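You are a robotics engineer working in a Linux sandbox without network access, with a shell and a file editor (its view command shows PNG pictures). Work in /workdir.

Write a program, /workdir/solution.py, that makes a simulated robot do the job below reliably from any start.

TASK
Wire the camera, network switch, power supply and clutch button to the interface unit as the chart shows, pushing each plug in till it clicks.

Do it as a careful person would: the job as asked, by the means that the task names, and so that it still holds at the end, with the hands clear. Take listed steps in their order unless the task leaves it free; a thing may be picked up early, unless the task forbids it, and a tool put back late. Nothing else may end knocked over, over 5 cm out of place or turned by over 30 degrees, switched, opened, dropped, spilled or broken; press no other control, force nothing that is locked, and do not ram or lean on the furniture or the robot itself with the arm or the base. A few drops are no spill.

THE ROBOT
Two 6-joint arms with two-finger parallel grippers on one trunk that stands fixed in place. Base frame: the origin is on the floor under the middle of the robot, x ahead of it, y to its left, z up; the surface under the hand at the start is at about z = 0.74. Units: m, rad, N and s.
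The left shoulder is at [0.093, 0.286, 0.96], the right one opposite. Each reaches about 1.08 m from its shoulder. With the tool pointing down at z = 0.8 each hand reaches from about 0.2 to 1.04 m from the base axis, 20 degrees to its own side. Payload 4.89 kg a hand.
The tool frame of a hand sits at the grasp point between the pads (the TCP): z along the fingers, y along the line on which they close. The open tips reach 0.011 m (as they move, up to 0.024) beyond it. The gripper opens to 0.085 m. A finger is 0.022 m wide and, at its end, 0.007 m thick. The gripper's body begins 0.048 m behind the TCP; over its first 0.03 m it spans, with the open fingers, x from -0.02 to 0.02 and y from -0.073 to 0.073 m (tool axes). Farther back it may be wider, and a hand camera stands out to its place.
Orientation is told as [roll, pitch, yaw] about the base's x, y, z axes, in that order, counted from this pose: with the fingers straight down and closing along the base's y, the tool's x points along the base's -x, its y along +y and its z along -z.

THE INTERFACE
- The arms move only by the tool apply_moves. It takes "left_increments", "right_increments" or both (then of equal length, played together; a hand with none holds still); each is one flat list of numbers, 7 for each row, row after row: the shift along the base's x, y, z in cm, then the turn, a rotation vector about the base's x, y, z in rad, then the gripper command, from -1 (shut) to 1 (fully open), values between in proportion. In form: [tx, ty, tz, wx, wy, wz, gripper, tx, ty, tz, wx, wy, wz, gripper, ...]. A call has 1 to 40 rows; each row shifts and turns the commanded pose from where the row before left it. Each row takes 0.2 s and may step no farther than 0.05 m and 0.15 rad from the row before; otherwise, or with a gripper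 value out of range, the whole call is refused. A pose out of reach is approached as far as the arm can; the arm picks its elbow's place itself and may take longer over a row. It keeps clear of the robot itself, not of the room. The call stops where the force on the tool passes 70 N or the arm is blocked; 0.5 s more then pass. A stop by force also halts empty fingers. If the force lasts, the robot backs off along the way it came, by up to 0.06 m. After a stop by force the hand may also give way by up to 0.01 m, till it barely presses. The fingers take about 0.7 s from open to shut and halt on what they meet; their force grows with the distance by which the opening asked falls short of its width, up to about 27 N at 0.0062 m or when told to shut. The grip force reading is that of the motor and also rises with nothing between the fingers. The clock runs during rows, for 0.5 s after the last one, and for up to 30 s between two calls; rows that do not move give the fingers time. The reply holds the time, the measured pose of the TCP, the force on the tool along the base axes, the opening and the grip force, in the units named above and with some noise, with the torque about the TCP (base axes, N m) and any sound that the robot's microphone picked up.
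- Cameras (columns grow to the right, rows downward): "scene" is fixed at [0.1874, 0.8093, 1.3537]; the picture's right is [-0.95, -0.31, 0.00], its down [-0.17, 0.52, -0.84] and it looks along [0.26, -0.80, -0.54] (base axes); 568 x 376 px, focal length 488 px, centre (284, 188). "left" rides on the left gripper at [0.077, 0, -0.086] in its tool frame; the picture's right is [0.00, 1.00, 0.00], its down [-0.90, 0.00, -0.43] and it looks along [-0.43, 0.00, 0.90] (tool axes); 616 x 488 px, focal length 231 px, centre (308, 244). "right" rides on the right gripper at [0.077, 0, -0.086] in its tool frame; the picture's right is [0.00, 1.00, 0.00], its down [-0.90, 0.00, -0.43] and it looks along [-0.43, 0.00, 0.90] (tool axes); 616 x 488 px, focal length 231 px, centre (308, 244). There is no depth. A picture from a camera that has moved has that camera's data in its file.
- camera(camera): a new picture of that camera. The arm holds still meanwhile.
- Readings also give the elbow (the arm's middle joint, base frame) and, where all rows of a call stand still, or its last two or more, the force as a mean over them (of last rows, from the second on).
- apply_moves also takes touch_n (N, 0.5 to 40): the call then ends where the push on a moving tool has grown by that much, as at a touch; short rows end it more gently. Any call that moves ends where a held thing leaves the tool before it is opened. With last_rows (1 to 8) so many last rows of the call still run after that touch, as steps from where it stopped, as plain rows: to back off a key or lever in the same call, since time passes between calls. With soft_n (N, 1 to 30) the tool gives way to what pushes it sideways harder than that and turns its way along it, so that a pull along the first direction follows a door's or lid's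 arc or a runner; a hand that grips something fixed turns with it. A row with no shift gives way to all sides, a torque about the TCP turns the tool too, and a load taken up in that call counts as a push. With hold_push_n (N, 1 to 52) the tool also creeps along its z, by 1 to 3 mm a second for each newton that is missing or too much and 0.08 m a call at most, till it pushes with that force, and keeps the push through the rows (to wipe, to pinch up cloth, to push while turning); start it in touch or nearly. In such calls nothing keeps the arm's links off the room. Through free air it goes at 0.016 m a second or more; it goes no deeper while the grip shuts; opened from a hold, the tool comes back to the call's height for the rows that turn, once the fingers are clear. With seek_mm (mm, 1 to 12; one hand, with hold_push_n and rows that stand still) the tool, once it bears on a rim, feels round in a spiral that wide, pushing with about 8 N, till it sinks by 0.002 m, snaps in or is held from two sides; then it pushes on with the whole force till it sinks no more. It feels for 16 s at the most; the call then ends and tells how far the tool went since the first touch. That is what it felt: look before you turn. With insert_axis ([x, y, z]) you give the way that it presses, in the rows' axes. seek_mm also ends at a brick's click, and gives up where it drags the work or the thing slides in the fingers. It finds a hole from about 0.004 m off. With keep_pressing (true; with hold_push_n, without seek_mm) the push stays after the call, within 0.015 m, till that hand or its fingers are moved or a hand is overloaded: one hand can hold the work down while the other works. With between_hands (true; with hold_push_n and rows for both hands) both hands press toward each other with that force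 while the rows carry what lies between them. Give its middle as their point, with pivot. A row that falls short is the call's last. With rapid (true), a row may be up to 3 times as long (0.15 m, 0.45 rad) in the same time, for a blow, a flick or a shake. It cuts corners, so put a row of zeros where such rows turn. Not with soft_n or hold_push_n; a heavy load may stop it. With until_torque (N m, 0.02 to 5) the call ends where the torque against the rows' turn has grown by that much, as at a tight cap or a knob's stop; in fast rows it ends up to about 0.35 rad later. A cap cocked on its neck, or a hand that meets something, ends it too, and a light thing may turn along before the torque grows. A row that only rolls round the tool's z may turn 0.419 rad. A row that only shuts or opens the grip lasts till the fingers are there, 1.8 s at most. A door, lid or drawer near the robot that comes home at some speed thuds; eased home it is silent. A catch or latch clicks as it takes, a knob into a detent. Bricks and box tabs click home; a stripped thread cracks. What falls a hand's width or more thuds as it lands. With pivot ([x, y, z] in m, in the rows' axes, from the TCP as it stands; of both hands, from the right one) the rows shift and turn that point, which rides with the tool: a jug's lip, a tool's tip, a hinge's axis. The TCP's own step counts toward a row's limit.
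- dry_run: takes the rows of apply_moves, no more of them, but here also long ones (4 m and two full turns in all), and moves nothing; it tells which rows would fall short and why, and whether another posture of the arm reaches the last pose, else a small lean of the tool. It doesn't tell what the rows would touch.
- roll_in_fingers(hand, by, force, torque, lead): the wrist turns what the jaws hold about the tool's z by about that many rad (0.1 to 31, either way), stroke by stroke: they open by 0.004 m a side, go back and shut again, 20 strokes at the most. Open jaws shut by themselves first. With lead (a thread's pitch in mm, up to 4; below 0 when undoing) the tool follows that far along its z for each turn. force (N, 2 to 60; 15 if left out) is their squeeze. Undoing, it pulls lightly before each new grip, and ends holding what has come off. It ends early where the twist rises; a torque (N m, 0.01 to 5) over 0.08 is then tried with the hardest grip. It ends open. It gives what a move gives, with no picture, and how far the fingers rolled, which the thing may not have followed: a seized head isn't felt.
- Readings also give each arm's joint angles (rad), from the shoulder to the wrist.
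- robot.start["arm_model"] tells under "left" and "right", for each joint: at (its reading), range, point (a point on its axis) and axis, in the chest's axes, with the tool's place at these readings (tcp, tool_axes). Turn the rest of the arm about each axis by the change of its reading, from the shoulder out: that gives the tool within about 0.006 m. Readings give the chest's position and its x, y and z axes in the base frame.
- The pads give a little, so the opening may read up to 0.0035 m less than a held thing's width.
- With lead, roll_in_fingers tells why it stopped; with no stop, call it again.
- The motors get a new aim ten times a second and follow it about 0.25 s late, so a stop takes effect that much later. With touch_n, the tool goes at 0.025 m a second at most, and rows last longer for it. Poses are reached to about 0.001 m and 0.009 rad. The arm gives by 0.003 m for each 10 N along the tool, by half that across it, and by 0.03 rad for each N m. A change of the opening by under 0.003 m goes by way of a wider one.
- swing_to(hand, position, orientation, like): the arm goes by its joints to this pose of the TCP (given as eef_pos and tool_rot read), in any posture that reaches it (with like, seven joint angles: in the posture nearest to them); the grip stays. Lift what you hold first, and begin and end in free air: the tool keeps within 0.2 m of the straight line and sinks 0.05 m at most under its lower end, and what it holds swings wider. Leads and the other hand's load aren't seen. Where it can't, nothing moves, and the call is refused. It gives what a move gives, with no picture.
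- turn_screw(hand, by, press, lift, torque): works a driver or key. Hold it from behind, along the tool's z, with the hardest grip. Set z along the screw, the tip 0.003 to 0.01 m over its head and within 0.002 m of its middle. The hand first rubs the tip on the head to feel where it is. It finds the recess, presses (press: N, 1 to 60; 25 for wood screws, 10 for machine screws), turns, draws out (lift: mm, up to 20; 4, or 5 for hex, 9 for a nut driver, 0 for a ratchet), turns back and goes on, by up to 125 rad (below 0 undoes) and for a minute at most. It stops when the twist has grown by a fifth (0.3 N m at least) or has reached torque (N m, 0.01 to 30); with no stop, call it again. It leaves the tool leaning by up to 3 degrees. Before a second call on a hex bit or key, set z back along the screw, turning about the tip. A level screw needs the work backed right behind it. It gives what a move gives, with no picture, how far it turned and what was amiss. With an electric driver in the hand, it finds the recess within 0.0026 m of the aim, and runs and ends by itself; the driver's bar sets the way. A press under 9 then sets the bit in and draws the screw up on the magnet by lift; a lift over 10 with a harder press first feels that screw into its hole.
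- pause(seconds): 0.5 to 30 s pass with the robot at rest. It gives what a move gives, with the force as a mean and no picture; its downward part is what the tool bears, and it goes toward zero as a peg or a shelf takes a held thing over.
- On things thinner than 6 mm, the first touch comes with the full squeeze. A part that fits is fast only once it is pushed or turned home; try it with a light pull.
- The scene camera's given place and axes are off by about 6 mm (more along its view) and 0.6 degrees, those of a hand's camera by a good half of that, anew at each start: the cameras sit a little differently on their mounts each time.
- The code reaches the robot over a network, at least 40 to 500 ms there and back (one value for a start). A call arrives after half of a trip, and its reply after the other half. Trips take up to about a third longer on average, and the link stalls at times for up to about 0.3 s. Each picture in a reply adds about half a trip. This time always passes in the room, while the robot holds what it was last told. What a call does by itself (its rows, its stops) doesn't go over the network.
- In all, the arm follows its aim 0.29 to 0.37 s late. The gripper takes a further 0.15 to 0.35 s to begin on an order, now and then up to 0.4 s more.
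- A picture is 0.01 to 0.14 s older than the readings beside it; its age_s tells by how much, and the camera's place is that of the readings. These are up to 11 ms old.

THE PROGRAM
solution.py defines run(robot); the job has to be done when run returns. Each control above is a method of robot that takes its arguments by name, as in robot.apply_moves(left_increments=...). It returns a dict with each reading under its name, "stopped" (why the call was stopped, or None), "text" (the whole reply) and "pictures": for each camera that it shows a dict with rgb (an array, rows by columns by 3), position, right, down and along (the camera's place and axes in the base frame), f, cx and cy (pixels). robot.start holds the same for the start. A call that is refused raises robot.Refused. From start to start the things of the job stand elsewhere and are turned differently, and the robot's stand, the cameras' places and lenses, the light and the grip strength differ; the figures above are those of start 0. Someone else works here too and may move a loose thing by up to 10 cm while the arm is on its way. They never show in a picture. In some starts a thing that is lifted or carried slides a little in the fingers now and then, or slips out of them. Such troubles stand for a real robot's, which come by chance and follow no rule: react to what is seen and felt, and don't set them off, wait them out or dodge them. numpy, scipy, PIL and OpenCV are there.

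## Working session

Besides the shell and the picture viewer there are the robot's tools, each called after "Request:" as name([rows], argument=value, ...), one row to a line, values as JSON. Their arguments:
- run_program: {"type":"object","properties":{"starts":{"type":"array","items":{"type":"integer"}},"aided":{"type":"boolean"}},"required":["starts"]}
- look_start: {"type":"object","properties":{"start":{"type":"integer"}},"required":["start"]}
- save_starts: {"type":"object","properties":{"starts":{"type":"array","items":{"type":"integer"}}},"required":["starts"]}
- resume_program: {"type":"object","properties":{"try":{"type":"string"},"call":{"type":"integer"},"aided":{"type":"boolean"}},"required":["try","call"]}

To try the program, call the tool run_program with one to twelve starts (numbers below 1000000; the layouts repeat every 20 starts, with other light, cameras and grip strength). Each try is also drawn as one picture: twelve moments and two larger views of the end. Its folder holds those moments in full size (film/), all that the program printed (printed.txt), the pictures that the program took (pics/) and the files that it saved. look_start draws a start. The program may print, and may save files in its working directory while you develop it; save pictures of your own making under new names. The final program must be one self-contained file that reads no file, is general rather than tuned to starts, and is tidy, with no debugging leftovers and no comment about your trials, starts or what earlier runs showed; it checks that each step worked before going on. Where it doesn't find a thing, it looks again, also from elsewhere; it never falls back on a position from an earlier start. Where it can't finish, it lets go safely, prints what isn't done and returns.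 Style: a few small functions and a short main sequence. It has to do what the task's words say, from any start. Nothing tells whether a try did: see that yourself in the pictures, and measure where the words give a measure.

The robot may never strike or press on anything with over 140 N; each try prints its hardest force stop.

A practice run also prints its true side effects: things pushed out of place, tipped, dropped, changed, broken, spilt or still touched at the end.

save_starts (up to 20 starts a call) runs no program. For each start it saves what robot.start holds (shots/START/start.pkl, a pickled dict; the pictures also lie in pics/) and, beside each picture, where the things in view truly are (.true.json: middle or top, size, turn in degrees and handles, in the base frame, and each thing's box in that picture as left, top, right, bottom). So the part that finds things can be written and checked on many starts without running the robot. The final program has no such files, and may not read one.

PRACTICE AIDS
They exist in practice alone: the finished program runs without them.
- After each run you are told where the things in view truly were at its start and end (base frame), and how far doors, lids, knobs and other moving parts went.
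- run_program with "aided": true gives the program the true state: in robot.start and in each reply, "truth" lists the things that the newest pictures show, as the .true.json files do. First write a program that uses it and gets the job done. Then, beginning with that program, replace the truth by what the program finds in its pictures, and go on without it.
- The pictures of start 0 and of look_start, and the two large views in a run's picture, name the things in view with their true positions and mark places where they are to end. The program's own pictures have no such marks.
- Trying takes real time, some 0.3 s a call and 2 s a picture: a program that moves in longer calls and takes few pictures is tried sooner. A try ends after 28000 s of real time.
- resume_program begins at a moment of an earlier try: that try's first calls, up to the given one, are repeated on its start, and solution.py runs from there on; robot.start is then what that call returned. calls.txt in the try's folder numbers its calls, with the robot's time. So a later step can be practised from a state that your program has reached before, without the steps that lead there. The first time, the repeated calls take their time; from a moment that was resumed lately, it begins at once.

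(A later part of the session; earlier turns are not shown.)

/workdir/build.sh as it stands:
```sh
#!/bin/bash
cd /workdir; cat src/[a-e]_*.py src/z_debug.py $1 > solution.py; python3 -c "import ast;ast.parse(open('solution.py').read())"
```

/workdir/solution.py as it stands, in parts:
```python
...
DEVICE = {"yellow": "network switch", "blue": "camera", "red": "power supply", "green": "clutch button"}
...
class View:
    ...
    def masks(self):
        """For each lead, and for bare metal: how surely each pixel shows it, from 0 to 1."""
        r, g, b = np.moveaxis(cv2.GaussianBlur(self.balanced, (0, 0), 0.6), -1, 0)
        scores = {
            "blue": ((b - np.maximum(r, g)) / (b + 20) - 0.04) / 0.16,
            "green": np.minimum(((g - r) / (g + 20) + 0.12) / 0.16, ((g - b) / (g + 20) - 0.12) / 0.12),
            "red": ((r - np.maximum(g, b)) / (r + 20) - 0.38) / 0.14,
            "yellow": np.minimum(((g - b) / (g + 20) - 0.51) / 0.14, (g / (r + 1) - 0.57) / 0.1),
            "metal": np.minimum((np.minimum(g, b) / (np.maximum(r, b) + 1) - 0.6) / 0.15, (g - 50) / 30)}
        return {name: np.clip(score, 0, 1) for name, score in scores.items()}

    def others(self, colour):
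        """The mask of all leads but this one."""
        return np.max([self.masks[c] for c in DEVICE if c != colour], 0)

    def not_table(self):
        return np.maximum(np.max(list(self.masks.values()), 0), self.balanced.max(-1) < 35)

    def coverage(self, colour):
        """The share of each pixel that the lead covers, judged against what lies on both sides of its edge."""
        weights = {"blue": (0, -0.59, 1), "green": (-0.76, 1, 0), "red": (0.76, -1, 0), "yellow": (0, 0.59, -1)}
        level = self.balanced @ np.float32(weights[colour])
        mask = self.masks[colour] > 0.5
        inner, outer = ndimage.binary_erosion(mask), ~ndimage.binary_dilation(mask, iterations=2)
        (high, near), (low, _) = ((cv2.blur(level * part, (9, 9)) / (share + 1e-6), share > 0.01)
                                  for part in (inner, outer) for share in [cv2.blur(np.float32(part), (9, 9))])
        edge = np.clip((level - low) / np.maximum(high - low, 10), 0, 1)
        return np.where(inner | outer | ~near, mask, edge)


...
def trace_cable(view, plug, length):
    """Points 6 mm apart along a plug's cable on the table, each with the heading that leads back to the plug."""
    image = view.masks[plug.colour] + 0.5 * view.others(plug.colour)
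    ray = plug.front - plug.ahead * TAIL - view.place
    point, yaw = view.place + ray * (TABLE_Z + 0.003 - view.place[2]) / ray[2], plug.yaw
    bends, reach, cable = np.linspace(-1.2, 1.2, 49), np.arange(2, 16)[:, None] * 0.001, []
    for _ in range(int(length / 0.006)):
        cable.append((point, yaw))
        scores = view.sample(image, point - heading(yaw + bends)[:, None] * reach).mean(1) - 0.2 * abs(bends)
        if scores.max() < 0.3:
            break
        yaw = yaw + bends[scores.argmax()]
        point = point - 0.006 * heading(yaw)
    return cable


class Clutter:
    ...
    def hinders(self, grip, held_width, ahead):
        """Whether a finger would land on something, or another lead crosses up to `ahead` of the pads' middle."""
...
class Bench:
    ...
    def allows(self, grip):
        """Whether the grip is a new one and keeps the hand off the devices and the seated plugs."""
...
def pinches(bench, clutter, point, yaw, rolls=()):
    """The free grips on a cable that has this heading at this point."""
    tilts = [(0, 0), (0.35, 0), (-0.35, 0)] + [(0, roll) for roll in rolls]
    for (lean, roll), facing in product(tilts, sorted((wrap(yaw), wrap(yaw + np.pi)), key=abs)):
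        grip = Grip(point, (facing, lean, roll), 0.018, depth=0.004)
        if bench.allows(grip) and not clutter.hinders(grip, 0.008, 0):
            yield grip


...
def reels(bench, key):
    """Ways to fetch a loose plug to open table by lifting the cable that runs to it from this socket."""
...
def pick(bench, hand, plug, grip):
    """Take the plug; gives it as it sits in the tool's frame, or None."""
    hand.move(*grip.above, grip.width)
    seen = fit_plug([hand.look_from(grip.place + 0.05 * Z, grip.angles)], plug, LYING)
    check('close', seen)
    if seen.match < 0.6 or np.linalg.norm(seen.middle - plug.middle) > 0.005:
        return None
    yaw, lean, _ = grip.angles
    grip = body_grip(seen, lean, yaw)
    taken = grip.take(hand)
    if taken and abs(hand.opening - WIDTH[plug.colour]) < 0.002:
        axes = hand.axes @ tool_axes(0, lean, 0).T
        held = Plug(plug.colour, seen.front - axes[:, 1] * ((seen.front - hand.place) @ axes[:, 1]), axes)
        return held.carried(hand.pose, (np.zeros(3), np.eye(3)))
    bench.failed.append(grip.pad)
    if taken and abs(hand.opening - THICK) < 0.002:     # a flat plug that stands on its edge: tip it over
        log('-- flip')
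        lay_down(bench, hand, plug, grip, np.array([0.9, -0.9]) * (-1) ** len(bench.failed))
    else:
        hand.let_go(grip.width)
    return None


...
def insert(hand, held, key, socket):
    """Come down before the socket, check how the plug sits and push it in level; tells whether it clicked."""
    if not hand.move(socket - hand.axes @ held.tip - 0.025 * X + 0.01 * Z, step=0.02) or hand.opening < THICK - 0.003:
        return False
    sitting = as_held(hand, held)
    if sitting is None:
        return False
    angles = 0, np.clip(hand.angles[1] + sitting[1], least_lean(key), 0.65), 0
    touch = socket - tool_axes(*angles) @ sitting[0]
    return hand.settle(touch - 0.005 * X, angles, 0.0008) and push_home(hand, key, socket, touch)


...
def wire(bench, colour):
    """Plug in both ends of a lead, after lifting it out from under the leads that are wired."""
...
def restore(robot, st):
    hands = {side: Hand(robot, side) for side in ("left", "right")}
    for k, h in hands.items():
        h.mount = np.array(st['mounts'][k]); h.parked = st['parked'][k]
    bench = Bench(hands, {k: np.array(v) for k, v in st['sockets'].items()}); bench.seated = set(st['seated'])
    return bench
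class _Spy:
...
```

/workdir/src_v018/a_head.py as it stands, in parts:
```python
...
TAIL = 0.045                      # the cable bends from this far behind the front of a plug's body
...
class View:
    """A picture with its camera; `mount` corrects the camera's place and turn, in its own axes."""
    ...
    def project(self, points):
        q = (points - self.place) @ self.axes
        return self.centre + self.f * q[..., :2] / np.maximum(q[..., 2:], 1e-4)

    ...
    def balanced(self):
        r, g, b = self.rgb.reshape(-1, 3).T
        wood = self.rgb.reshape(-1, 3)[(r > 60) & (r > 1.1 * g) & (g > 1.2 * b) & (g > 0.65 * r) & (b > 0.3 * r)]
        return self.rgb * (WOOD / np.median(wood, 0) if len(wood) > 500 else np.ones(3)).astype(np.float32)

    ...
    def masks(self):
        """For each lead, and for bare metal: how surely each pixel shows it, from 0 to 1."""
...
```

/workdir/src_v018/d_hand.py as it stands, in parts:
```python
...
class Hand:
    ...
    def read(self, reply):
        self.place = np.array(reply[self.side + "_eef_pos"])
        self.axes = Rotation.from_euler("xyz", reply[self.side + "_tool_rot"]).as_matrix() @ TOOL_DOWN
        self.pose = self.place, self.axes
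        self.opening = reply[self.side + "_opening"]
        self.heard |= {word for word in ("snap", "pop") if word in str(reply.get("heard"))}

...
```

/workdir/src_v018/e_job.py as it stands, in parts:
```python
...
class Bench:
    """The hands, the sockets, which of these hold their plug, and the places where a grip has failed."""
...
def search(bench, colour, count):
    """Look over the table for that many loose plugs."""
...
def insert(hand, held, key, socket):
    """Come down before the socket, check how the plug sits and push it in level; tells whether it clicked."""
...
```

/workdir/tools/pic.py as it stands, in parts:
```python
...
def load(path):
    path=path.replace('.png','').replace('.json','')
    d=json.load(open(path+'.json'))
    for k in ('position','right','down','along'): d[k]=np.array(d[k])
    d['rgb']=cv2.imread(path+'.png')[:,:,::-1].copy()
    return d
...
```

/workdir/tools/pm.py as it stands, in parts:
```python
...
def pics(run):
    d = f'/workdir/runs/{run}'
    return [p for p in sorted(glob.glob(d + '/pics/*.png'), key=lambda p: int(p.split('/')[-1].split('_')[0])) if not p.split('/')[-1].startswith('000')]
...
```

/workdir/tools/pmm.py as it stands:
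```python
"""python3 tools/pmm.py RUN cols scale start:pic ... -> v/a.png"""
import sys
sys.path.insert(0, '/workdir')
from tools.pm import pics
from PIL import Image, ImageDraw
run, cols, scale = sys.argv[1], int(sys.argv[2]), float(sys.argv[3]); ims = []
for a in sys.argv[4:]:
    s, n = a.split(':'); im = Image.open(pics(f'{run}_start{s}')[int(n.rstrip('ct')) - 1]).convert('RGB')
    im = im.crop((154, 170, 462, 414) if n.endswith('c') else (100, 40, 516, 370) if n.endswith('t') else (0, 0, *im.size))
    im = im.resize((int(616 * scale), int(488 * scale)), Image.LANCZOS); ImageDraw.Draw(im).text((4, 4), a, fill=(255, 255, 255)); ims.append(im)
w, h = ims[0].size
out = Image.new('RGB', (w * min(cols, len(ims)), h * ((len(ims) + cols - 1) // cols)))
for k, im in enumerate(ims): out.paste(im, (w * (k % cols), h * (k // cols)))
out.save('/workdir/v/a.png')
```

View /workdir/v/a.png

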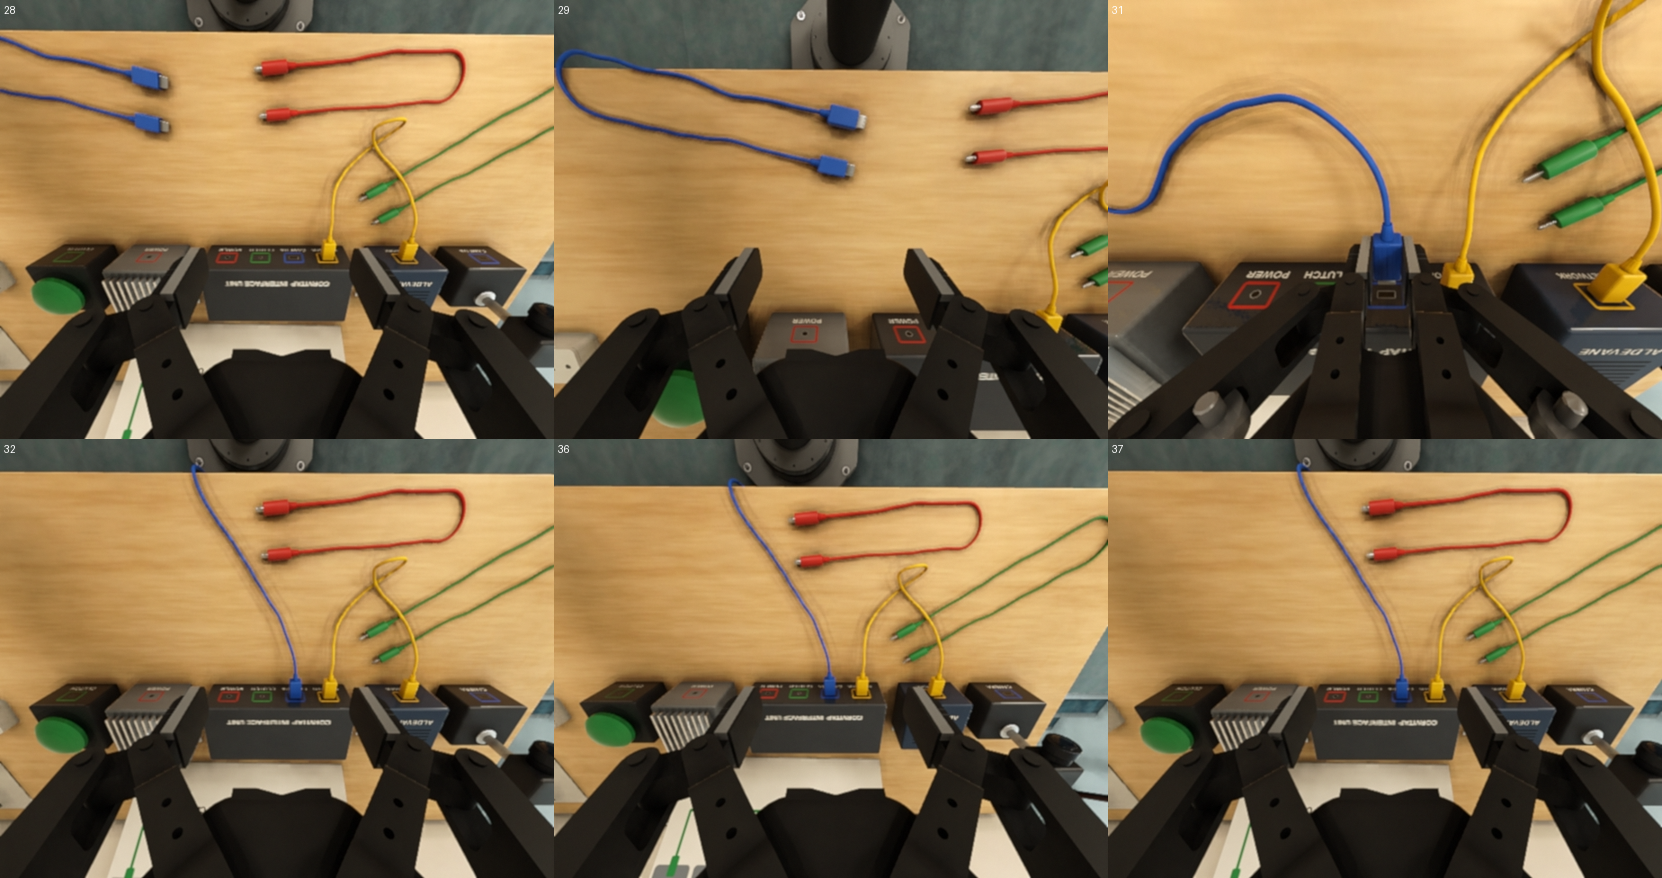

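```bash
cd /workdir && cat > /tmp/dbg.py <<'E'
import sys, re
sys.path.insert(0, '/workdir')
exec(''.join(open(f'/workdir/src/{n}.py').read() for n in ('a_head', 'b_sockets', 'c_plugs', 'd_hand', 'e_job')))
from tools.pic import load
from tools.pm import pics
np.set_printoptions(precision=3, suppress=True, linewidth=200)
def log(*a): print(*a)
def state_at(run, n):
    st=None; side={}; pic=0
    for l in open(f'/workdir/runs/{run}/log.txt'):
        m = re.search(r'PIC(\d+) (\w+)', l)
        if m: pic = int(m.group(1)); side[pic] = m.group(2)
        if l.startswith('STATE') and pic < n: st = eval(l.split(' ', 2)[2])
    bench = Bench({}, {k: np.array(v) for k, v in st['sockets'].items()}); bench.seated = set(st['seated'])
    P = pics(run)
    return bench, lambda k: View(load(P[k - 1]), np.array(st['mounts'][side[k]]))
E
cp /tmp/dbg.py tools/dbg.py; cat > /tmp/t1.py <<'E'
exec(open('/workdir/tools/dbg.py').read())
bench, V = state_at('018_start5', 36); v = V(36); s = bench.sockets['blue','unit']
p = v.project(s - TAIL*X); print(p)
x,y = p.astype(int)
print(v.masks['blue'][y-14:y+3, x-5:x+5].round(1)); print(v.balanced[y-8, x-5:x+5].round().T)
im = np.hstack([v.rgb, np.dstack([v.masks['blue']*255]*3)]).astype(np.uint8)
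cv2.imwrite('/workdir/v/a.png', im[...,::-1])
E
python3 /tmp/t1.py; grep -E "^STATE" runs/018_start5/log.txt | cut -c1-20 | head -6; head -3 runs/018_start5/calls.txt
```

```text
[306.51  256.097]
[[0.  0.  0.  0.  0.  0.  0.  0.  0.  0. ]
 [0.  0.  0.  0.2 0.  0.  0.  0.  0.  0. ]
 [0.  0.  0.  0.3 0.  0.  0.  0.  0.  0. ]
 [0.  0.  0.  0.3 0.  0.  0.  0.  0.  0. ]
 [0.  0.  0.  0.2 0.  0.  0.  0.  0.  0. ]
 [0.  0.  0.  0.1 0.1 0.  0.  0.  0.  0. ]
 [0.  0.  0.  0.  0.3 0.  0.  0.  0.  0. ]
 [0.  0.  0.  0.  0.4 0.  0.  0.  0.  0. ]
 [0.  0.  0.  0.  0.5 0.  0.  0.  0.  0. ]
 [0.  0.  0.  0.  0.4 0.  0.  0.  0.  0. ]
 [0.  0.  0.  0.  0.4 0.  0.  0.  0.  0. ]
 [0.  0.  0.  0.  0.3 0.  0.  0.  0.  0. ]
 [0.  0.  0.  0.  0.1 0.  0.  0.  0.  0. ]
 [0.  0.  0.  0.  0.  0.  0.  0.  0.  0. ]
 [0.  0.  0.  0.  0.  0.  0.  0.  0.  0. ]
 [0.  0.  0.  0.  0.1 0.3 0.  0.  0.  0. ]
 [0.  0.  0.  0.  0.5 0.8 0.  0.  0.  0. ]]
[[168. 161. 137. 101.  96. 129. 156. 167. 171. 173.]
 [126. 124. 111.  89.  87. 109. 122. 126. 127. 128.]
 [ 74.  89. 105. 111. 116. 119. 101.  81.  73.  73.]]
STATE 45 {'sockets':
STATE 68 {'sockets':
STATE 90 {'sockets':
STATE 112 {'sockets'
STATE 124 {'sockets'
STATE 136 {'sockets'
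1 2.5 s apply_moves
2 5.0 s apply_moves
3 5.0 s camera
```

View /workdir/v/a.png

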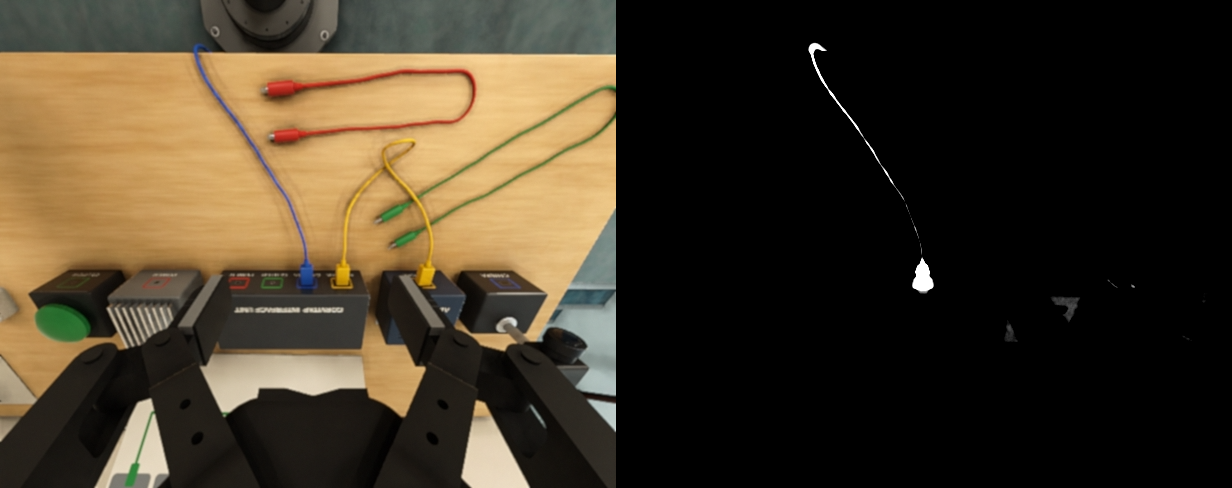

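```bash
cd /workdir && awk '/PIC37 /{on=1} on{print} /PIC42 /{exit}' runs/018_start12/log.txt | grep -v STATE | sed -e 's/  */ /g' | cut -c1-190; echo; awk '/PIC21 /{on=1} on{print} /PIC24 /{exit}' runs/018_start2/log.txt | grep -v STATE | grep -vE "^#.* [lr] n" | sed -e 's/  */ /g' | cut -c1-190; echo; grep -A8 -E "^-- drag.* 1 4" runs/018_start15/log.txt | head -22 | sed -e 's/  */ /g' | cut -c1-170
```

```text
#134 PIC37 left
 ?above yellow at [0.38 0.1406 0.747 ] yaw 143 pitch -0.0 m 0.92 ERR [-1. -0.3 -1. ] yaw -0 true tilt 84 z [0.739, 0.758]
 grips [(True, np.False_), (True, np.False_), (True, np.False_), (True, np.False_), (True, np.False_), (True, np.False_)]
===== ('yellow', 'device') ('left', array([2.49, 0.1 , 0. ]))
#136 t294/350 l n26 [0.3874, 0.1395, 0.9025] [-0.002, -0.098, 2.491] F [0.0, -0.2, -0.3] op 0.0297 
#137 t296/351 l n5 [0.3868, 0.1396, 0.8171] [-0.002, -0.098, 2.489] F [0.87, -0.28, -0.48] op 0.0297 
#138 PIC38 left
 ?close yellow at [0.3802 0.1383 0.7469] yaw 146 pitch -0.1 m 0.39 ERR [-2.5 1.6 -1.1] yaw 3 true tilt 84 z [0.739, 0.758]
#139 t298/353 l n3 [0.3786, 0.141, 0.9031] [-0.002, -0.096, 2.489] F [-0.4, -0.7, -0.8] op 0.0297 
#140 t304/355 l n26 [0.4492, 0.0502, 0.9629] [-0.002, -0.004, 0.002] F [0.4, 0.09, 0.25] op 0.0851 
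#141 PIC39 left
 ?survey yellow at [0.3805 0.1409 0.747 ] yaw 144 pitch 0.0 m 0.90 ERR [-1.3 -0.8 -1. ] yaw 1 true tilt 84 z [0.739, 0.758]
 bend [0.3818 0.14 0.747 ] -5.150000000000004
===== found yellow 1 of 1
#142 t309/368 l n6 [0.44, 0.1421, 0.8827] [-0.005, 0.201, 0.0] F [0.18, 0.23, -0.31] op 0.0851 
#143 PIC40 left
 ?above yellow at [0.38 0.1407 0.747 ] yaw 143 pitch -0.0 m 0.92 ERR [-1. -0.4 -1. ] yaw -0 true tilt 84 z [0.739, 0.758]
 grips [(True, np.False_), (True, np.False_), (True, np.False_), (True, np.False_), (True, np.False_), (True, np.False_)]
===== ('yellow', 'device') ('left', array([2.4922, 0.1 , 0. ]))
#145 t316/373 l n26 [0.3887, 0.1388, 0.9036] [0.0, -0.101, 2.496] F [0.1, -0.2, 0.2] op 0.0293 
#146 t318/374 l n5 [0.3889, 0.1388, 0.8184] [0.0, -0.099, 2.492] F [0.24, -0.06, -0.32] op 0.0293 
#147 PIC41 left
 ?close yellow at [0.38 0.1389 0.7469] yaw 144 pitch -0.1 m 0.51 ERR [-2. 1.1 -1.1] yaw 1 true tilt 84 z [0.739, 0.758]
#148 t319/376 l n3 [0.3822, 0.1411, 0.9026] [0.0, -0.098, 2.492] F [0.2, -0.3, 0.7] op 0.0293 
#149 t325/378 l n26 [0.4493, 0.0516, 0.9637] [-0.002, 0.0, 0.0] F [0.05, -0.09, -0.17] op 0.0854 
#150 PIC42 left

#49 PIC21 right
 ?above yellow at [ 0.5716 -0.2262 0.747 ] yaw 57 pitch -0.0 m 0.91 ERR [-1.3 -0.3 0. ] yaw -0 true tilt 90 z [0.74, 0.754]
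 grips [(False, np.False_), (False, np.False_), (True, np.False_)]
===== ('yellow', 'unit') ('right', array([0.9892, 0.45 , 0. ]))
#53 PIC22 right
 ?close yellow at [ 0.5719 -0.2252 0.7469] yaw 57 pitch -0.2 m 0.84 ERR [-0.2 0. -0.1] yaw -0 true tilt 90 z [0.74, 0.754]
#61 PIC23 right
 ?carried yellow at [ 0.5645 -0.0224 0.7909] yaw 0 pitch 0.0 m 0.00 ERR [-0.5 -0.4 -0.1] yaw 0 true tilt 90 z [0.784, 0.798]
 ?fit yellow at [ 0.5686 -0.0223 0.7886] yaw 0 pitch -3.5 m 0.66 ERR [ 3.6 -0.3 -2.4] yaw 0 true tilt 90 z [0.784, 0.798]
slip 0.005626192137443246 [ 0.0041 0.0002 -0.0039] 0.06192593220187728
-- lay down [ 0.493 -0.1526 0.747 ] [0.8 0.45 0. ]
#72 PIC24 right

-- drag left [0.3496 0.3222 0.743 ] [-1.232 0. 0. ] 1 4 0.0615
#177 t420/447 l n12 [0.3496, 0.3221, 0.9002] [-0.005, -0.003, -1.225] F [-0.1, 0.0, 0.5] op 0.018 
#178 t423/449 l n8 [0.3495, 0.3215, 0.7851] [-0.007, -0.003, -1.223] F [-0.3, 0.3, 0.4] op 0.018 
#179 t425/450 l n6 [0.3496, 0.3218, 0.763] [-0.005, -0.003, -1.223] F [0.0, -0.3, 0.2] op 0.018 {'touch_n': 4}
#180 t427/451 l n2 [0.3495, 0.3218, 0.7629] [-0.005, -0.003, -1.223] F [0.01, -0.02, -0.19] op 0.0005 
-- moved False
#181 PIC45 scene
#182 t430/455 l n2 [0.3495, 0.3218, 0.7629] [-0.005, -0.003, -1.223] F [0.05, 0.11, 0.01] op 0.0184 
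#183 t432/455 l n4 [0.3489, 0.3216, 0.8137] [-0.005, -0.003, -1.223] F [-0.1, -0.9, -0.2] op 0.0184 
--
-- drag left [0.3435 0.3337 0.743 ] [-1.2935 0. 0. ] 1 4 0.02250000000000002
#190 t445/465 l n12 [0.3433, 0.334, 0.9001] [-0.005, -0.007, -1.288] F [-0.3, 0.0, -0.3] op 0.0178 
#191 t448/466 l n8 [0.3429, 0.3346, 0.7849] [-0.007, -0.007, -1.287] F [-0.8, 0.8, -1.1] op 0.0178 
#192 t450/467 l n6 [0.343, 0.3337, 0.7629] [-0.007, -0.007, -1.287] F [-0.2, 0.5, -0.2] op 0.0178 {'touch_n': 4}
#193 t452/469 l n2 [0.343, 0.3338, 0.7629] [-0.005, -0.007, -1.286] F [-0.09, 0.1, -0.18] op 0.0001 
-- moved False
#194 PIC48 scene
#195 t454/471 l n2 [0.343, 0.3338, 0.7629] [-0.005, -0.007, -1.286] F [0.3, 0.1, -0.18] op 0.018 
#196 t456/472 l n4 [0.3425, 0.3342, 0.8135] [-0.005, -0.007, -1.286] F [-0.2, -0.4, -0.4] op 0.018 
--
-- drag left [0.5193 0.4737 0.743 ] [-0.4881 0. 0. ] 1 4 0.0030000000000000027
#249 t563/575 l n5 [0.5202, 0.4735, 0.901] [-0.002, -0.009, -0.487] F [0.6, -0.2, 0.8] op 0.0177 
```

```bash
cd /workdir && python3 tools/pmm.py 018 4 0.7 12:20t 12:23t 12:26t 12:29t 12:33t 12:36t 12:38 12:39t 2:20t 2:23 2:24t 2:28t
```

```text
(no output)
```

View /workdir/v/a.png

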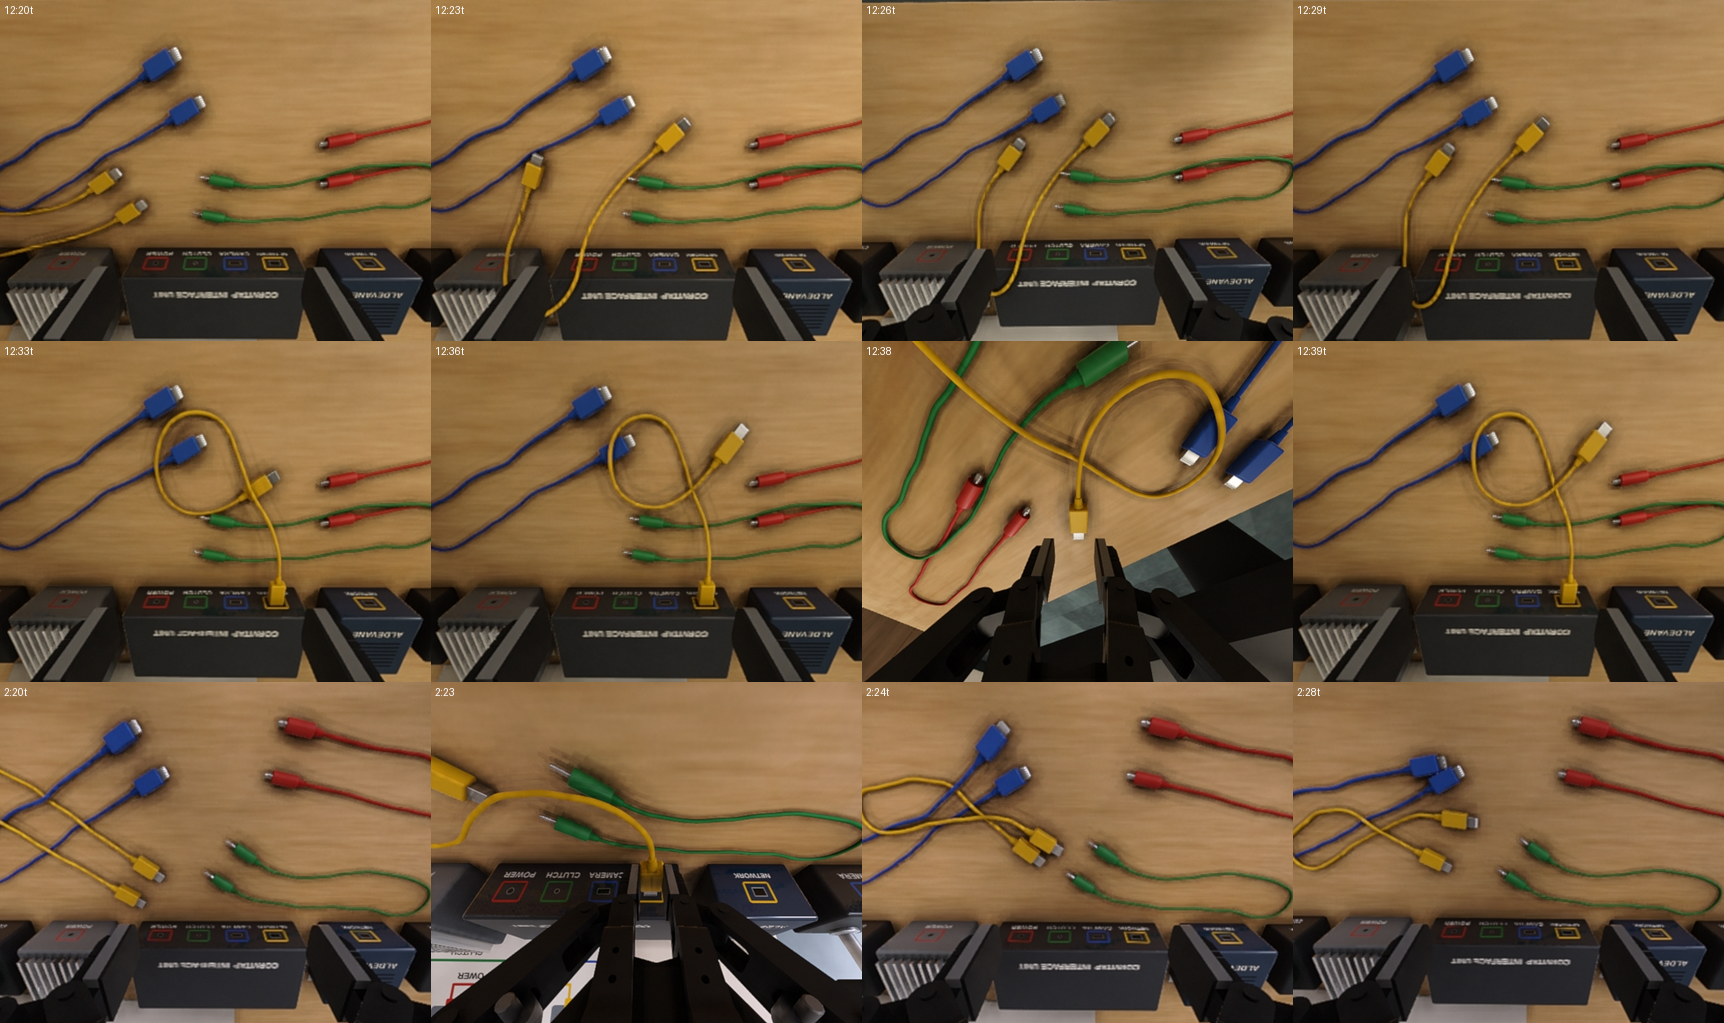

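```bash
cd /workdir && cat > /tmp/t2.py <<'E'
exec(open('/workdir/tools/dbg.py').read())
ims=[]
for run,n in [('018_start0',68),('018_start0',72),('018_start2',76),('018_start17',34),('018_start2',23),('017_start3',55),('017_start0',50),('018_start12',38)]:
    bench,V=state_at(run,n); v=V(n)
    im=v.rgb[215:365,233:383].astype(np.uint8); ims.append(cv2.resize(im,None,fx=3,fy=3,interpolation=cv2.INTER_CUBIC))
    if n==38: print(v.balanced[255:285:4,308].round())
cv2.imwrite('/workdir/v/a.png', np.vstack([np.hstack(ims[:4]),np.hstack(ims[4:])])[...,::-1])
E
python3 /tmp/t2.py
```

```text
[[245. 193.  73.]
 [247. 196.  76.]
 [245. 195.  74.]
 [245. 193.  73.]
 [244. 192.  73.]
 [296. 276. 248.]
 [292. 289. 287.]
 [271. 259. 254.]]
```

View /workdir/v/a.png

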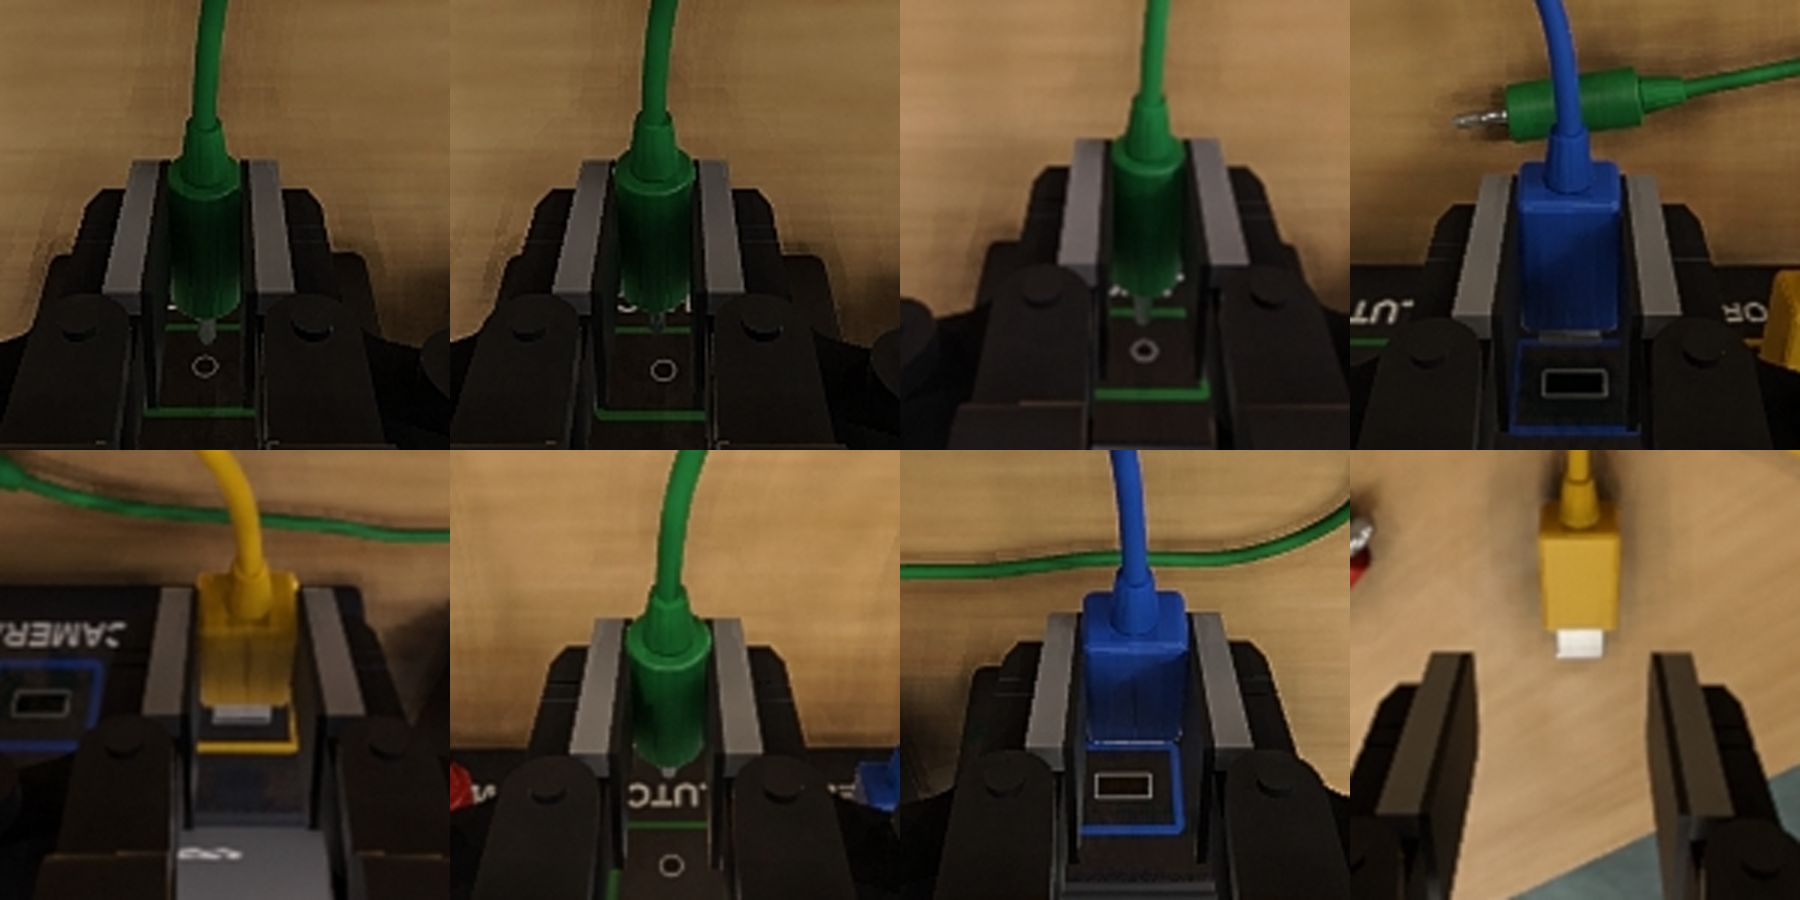

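```bash
cd /workdir && cat > /tmp/t3.py <<'E'
exec(open('/workdir/tools/dbg.py').read())
import glob, random
random.seed(1)
P=[p for p in glob.glob('runs/01[78]_start*/pics/*.png') if 'scene' not in p]; random.shuffle(P)
res=[]
for p in P[:500]:
    v=View(load(p),np.zeros(6)); r,g,b=np.moveaxis(cv2.GaussianBlur(v.balanced,(0,0),0.6),-1,0)
    old=v.masks['yellow']>0.5
    new=np.minimum(((g-b)/(g+50)-0.39)/0.12,(g/(r+1)-0.57)/0.1)>0.5
    far=~ndimage.binary_dilation(old,iterations=4)
    lost=old&~ndimage.binary_dilation(new,iterations=2)
    res.append(((new&far).sum(), lost.sum(), p))
res.sort(reverse=True); print([r[0] for r in res[:40]]); print(sorted([r[1] for r in res],reverse=True)[:30])
ims=[]
for _,_,p in res[:6]:
    v=View(load(p),np.zeros(6)); r,g,b=np.moveaxis(cv2.GaussianBlur(v.balanced,(0,0),0.6),-1,0)
    old=v.masks['yellow']>0.5; new=np.minimum(((g-b)/(g+50)-0.39)/0.12,(g/(r+1)-0.57)/0.1)>0.5
    im=v.rgb.astype(np.uint8); im[new&~old]=(255,0,255); im[old&~new]=(0,255,255); ims.append(cv2.resize(im,None,fx=.8,fy=.8))
cv2.imwrite('/workdir/v/a.png', np.vstack([np.hstack(ims[:3]),np.hstack(ims[3:])])[...,::-1])
E
python3 /tmp/t3.py
```

```text
[np.int64(145), np.int64(120), np.int64(112), np.int64(108), np.int64(93), np.int64(85), np.int64(81), np.int64(77), np.int64(75), np.int64(74), np.int64(70), np.int64(68), np.int64(63), np.int64(62), np.int64(62), np.int64(57), np.int64(55), np.int64(54), np.int64(54), np.int64(54), np.int64(52), np.int64(49), np.int64(48), np.int64(42), np.int64(42), np.int64(41), np.int64(40), np.int64(40), np.int64(39), np.int64(37), np.int64(32), np.int64(31), np.int64(31), np.int64(30), np.int64(30), np.int64(30), np.int64(30), np.int64(29), np.int64(29), np.int64(29)]
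[np.int64(104), np.int64(97), np.int64(75), np.int64(59), np.int64(56), np.int64(51), np.int64(49), np.int64(48), np.int64(46), np.int64(41), np.int64(40), np.int64(35), np.int64(33), np.int64(33), np.int64(31), np.int64(29), np.int64(29), np.int64(28), np.int64(26), np.int64(24), np.int64(24), np.int64(23), np.int64(22), np.int64(21), np.int64(20), np.int64(20), np.int64(19), np.int64(19), np.int64(19), np.int64(19)]
```

View /workdir/v/a.png

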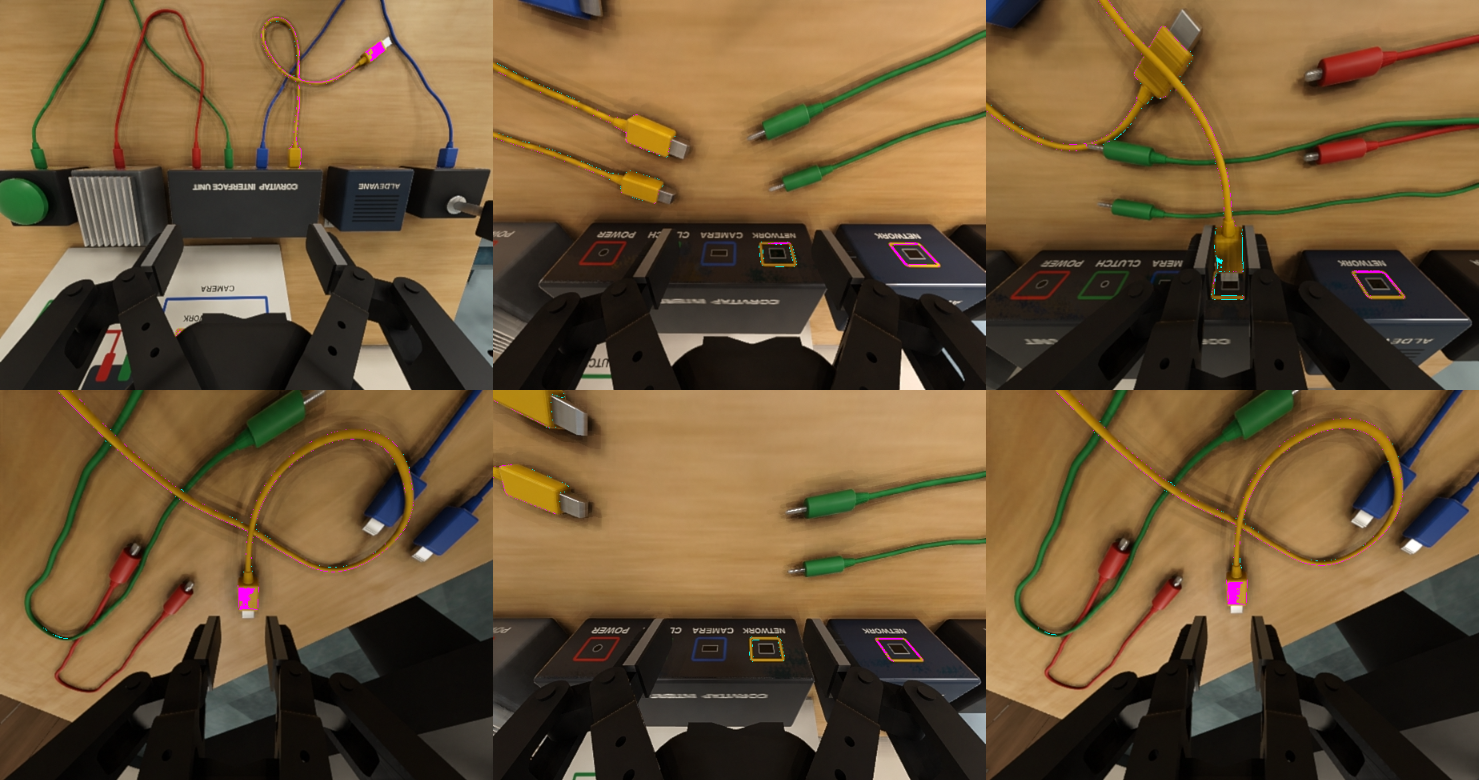

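```bash
cd /workdir && cat > tools/ed.py <<'E'
def sub(path, old, new):
    path = '/workdir/src/' + path + '.py'
    s = open(path).read(); assert s.count(old) == 1, (path, old[:60], s.count(old)); open(path, 'w').write(s.replace(old, new))
def between(path, a, b, new):
    path = '/workdir/src/' + path + '.py'
    s = open(path).read(); i = s.index(a); j = s.index(b, i) if b else len(s); open(path, 'w').write(s[:i] + new + s[j:])
A, B, C, D, J = 'a_head', 'b_sockets', 'c_plugs', 'd_hand', 'e_job'
E
python3 - <<'E'
from tools.ed import *
sub(A, '''            "yellow": np.minimum(((g - b) / (g + 20) - 0.51) / 0.14, (g / (r + 1) - 0.57) / 0.1),
''', '''            "yellow": np.minimum(np.maximum((g - b) / (g + 20) - 0.51, (g - b) / (g + 50) - 0.38) / 0.14,
                                 (g / (r + 1) - 0.57) / 0.1),
''')
between(A, '    def not_table(self):', '        mask = self.masks[colour] > 0.5', '''    def tint(self, colour):
        """How far each pixel's colour lies from the table's toward this lead's."""
        weights = {"blue": (0, -0.59, 1), "green": (-0.76, 1, 0), "red": (0.76, -1, 0), "yellow": (0, 0.59, -1)}
        return self.balanced @ np.float32(weights[colour])

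    def strands(self, colour):
        """The lead's mask, made up where its cable is too thin to show its full colour."""
        ridge = cv2.morphologyEx(np.maximum(self.tint(colour), 0), cv2.MORPH_TOPHAT, np.ones((7, 7)))
        return np.maximum(self.masks[colour], np.clip(ridge / 20 - 1.2, 0, 1))

    def not_table(self):
        return np.max([self.masks["metal"], self.balanced.max(-1) < 35, *map(self.strands, DEVICE)], 0)

    def coverage(self, colour):
        """The share of each pixel that the lead covers, judged against what lies on both sides of its edge."""
        level = self.tint(colour)
''')
sub(C, 'image = view.masks[plug.colour] + 0.5 * view.others(plug.colour)', 'image = np.maximum(view.strands(plug.colour), 0.5 * view.others(plug.colour))')
sub(J, '''    if seen.match < 0.6 or np.linalg.norm(seen.middle - plug.middle) > 0.005:
        return None
    yaw, lean, _ = grip.angles
''', '''    if seen.match < 0.4 or np.linalg.norm(seen.middle - plug.middle) > 0.005:
        bench.failed.append(grip.pad)
        return None
    seen, (yaw, lean, _) = seen if seen.match > 0.6 else plug, grip.angles
''')
sub(J, '- 0.025 * X + 0.01 * Z, step=0.02)', '- 0.03 * X - 0.008 * Z, step=0.02)')
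sub(J, '''        if bench.allows(grip) and not clutter.hinders(grip, 0.008, 0):''', '''        if point[0] > bench.face_x - 0.295 and bench.allows(grip) and not clutter.hinders(grip, 0.008, 0):''')
E
cat > tools/res.sh <<'E'
#!/bin/bash
# tools/res.sh RUN CALL colours... : builds solution.py that resumes from the STATE logged at that call
cd /workdir; run=$1; call=$2; shift; shift
st=$(grep -m1 "^STATE $call " runs/$run/log.txt | cut -d' ' -f3-)
cat > /tmp/extra.py <<EOF
def run(robot):
    _T['robot'] = _Spy(robot)
    bench = restore(_T['robot'], $st)
    for colour in "$*".split():
        wire(bench, colour)
    print("Not plugged:", set(bench.sockets) - bench.seated)
EOF
./build.sh /tmp/extra.py
E
chmod +x tools/res.sh; cat > /tmp/t1.py <<'E'
exec(open('/workdir/tools/dbg.py').read())
ims=[]
for run,n in (('018_start5',36),('018_start12',66),('018_start2',55)):
    bench, v = state_at(run, n); v = v(n)
    ims.append(np.vstack([v.rgb[:330], np.dstack([v.strands(c)*255 for c in ('red','green','blue')])[:330]+v.strands('yellow')[:330,:,None]*[200,200,0], np.dstack([v.not_table()[:330]*255]*3)]).clip(0,255).astype(np.uint8))
    if n==36:
        for w in list(islice(reels(type('B',(Bench,),{'look_from':lambda *a: v})({}, bench.sockets) , ('blue','unit')),1)): print(w[0].pad, w[0].note, w[1])
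cv2.imwrite('/workdir/v/a.png', np.hstack(ims)[...,::-1])
E
python3 /tmp/t1.py
```

```text
-- traced from socket 52 (array([0.328, 0.014, 0.743]), np.float64(-1.9000000000000008))
[0.352 0.006 0.743] 45 [(array([0.595, 0.252, 1.   ]), array([0.45, 0.  , 0.  ])), (array([ 0.435, -0.098,  0.897]), array([0.45, 0.  , 0.  ])), (array([ 0.435, -0.135,  0.794]), array([0.45, 0.  , 0.  ]))]
```

View /workdir/v/a.png

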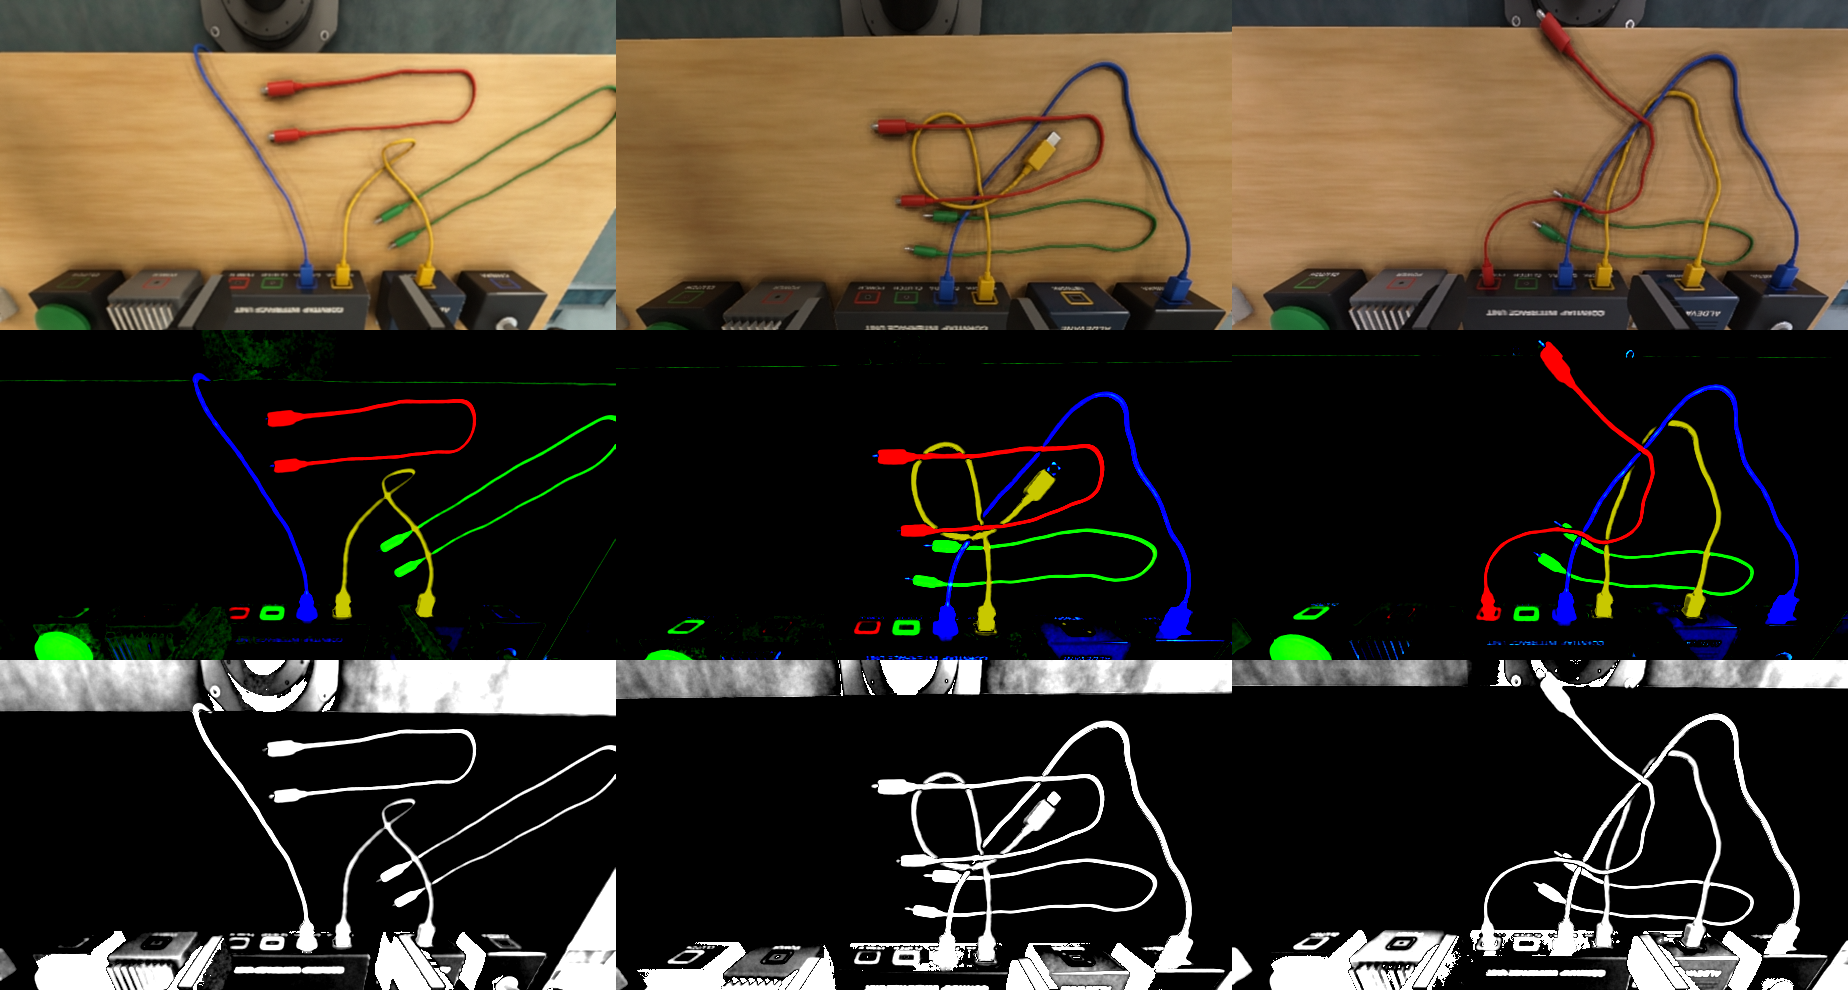

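```bash
cd /workdir && tools/res.sh 018_start5 112 blue
```

```text
(no output)
```

Request:
resume_program(try="018_start5", call=112, aided=true)

```text
start 5: the simulator could not run this start; take another
```

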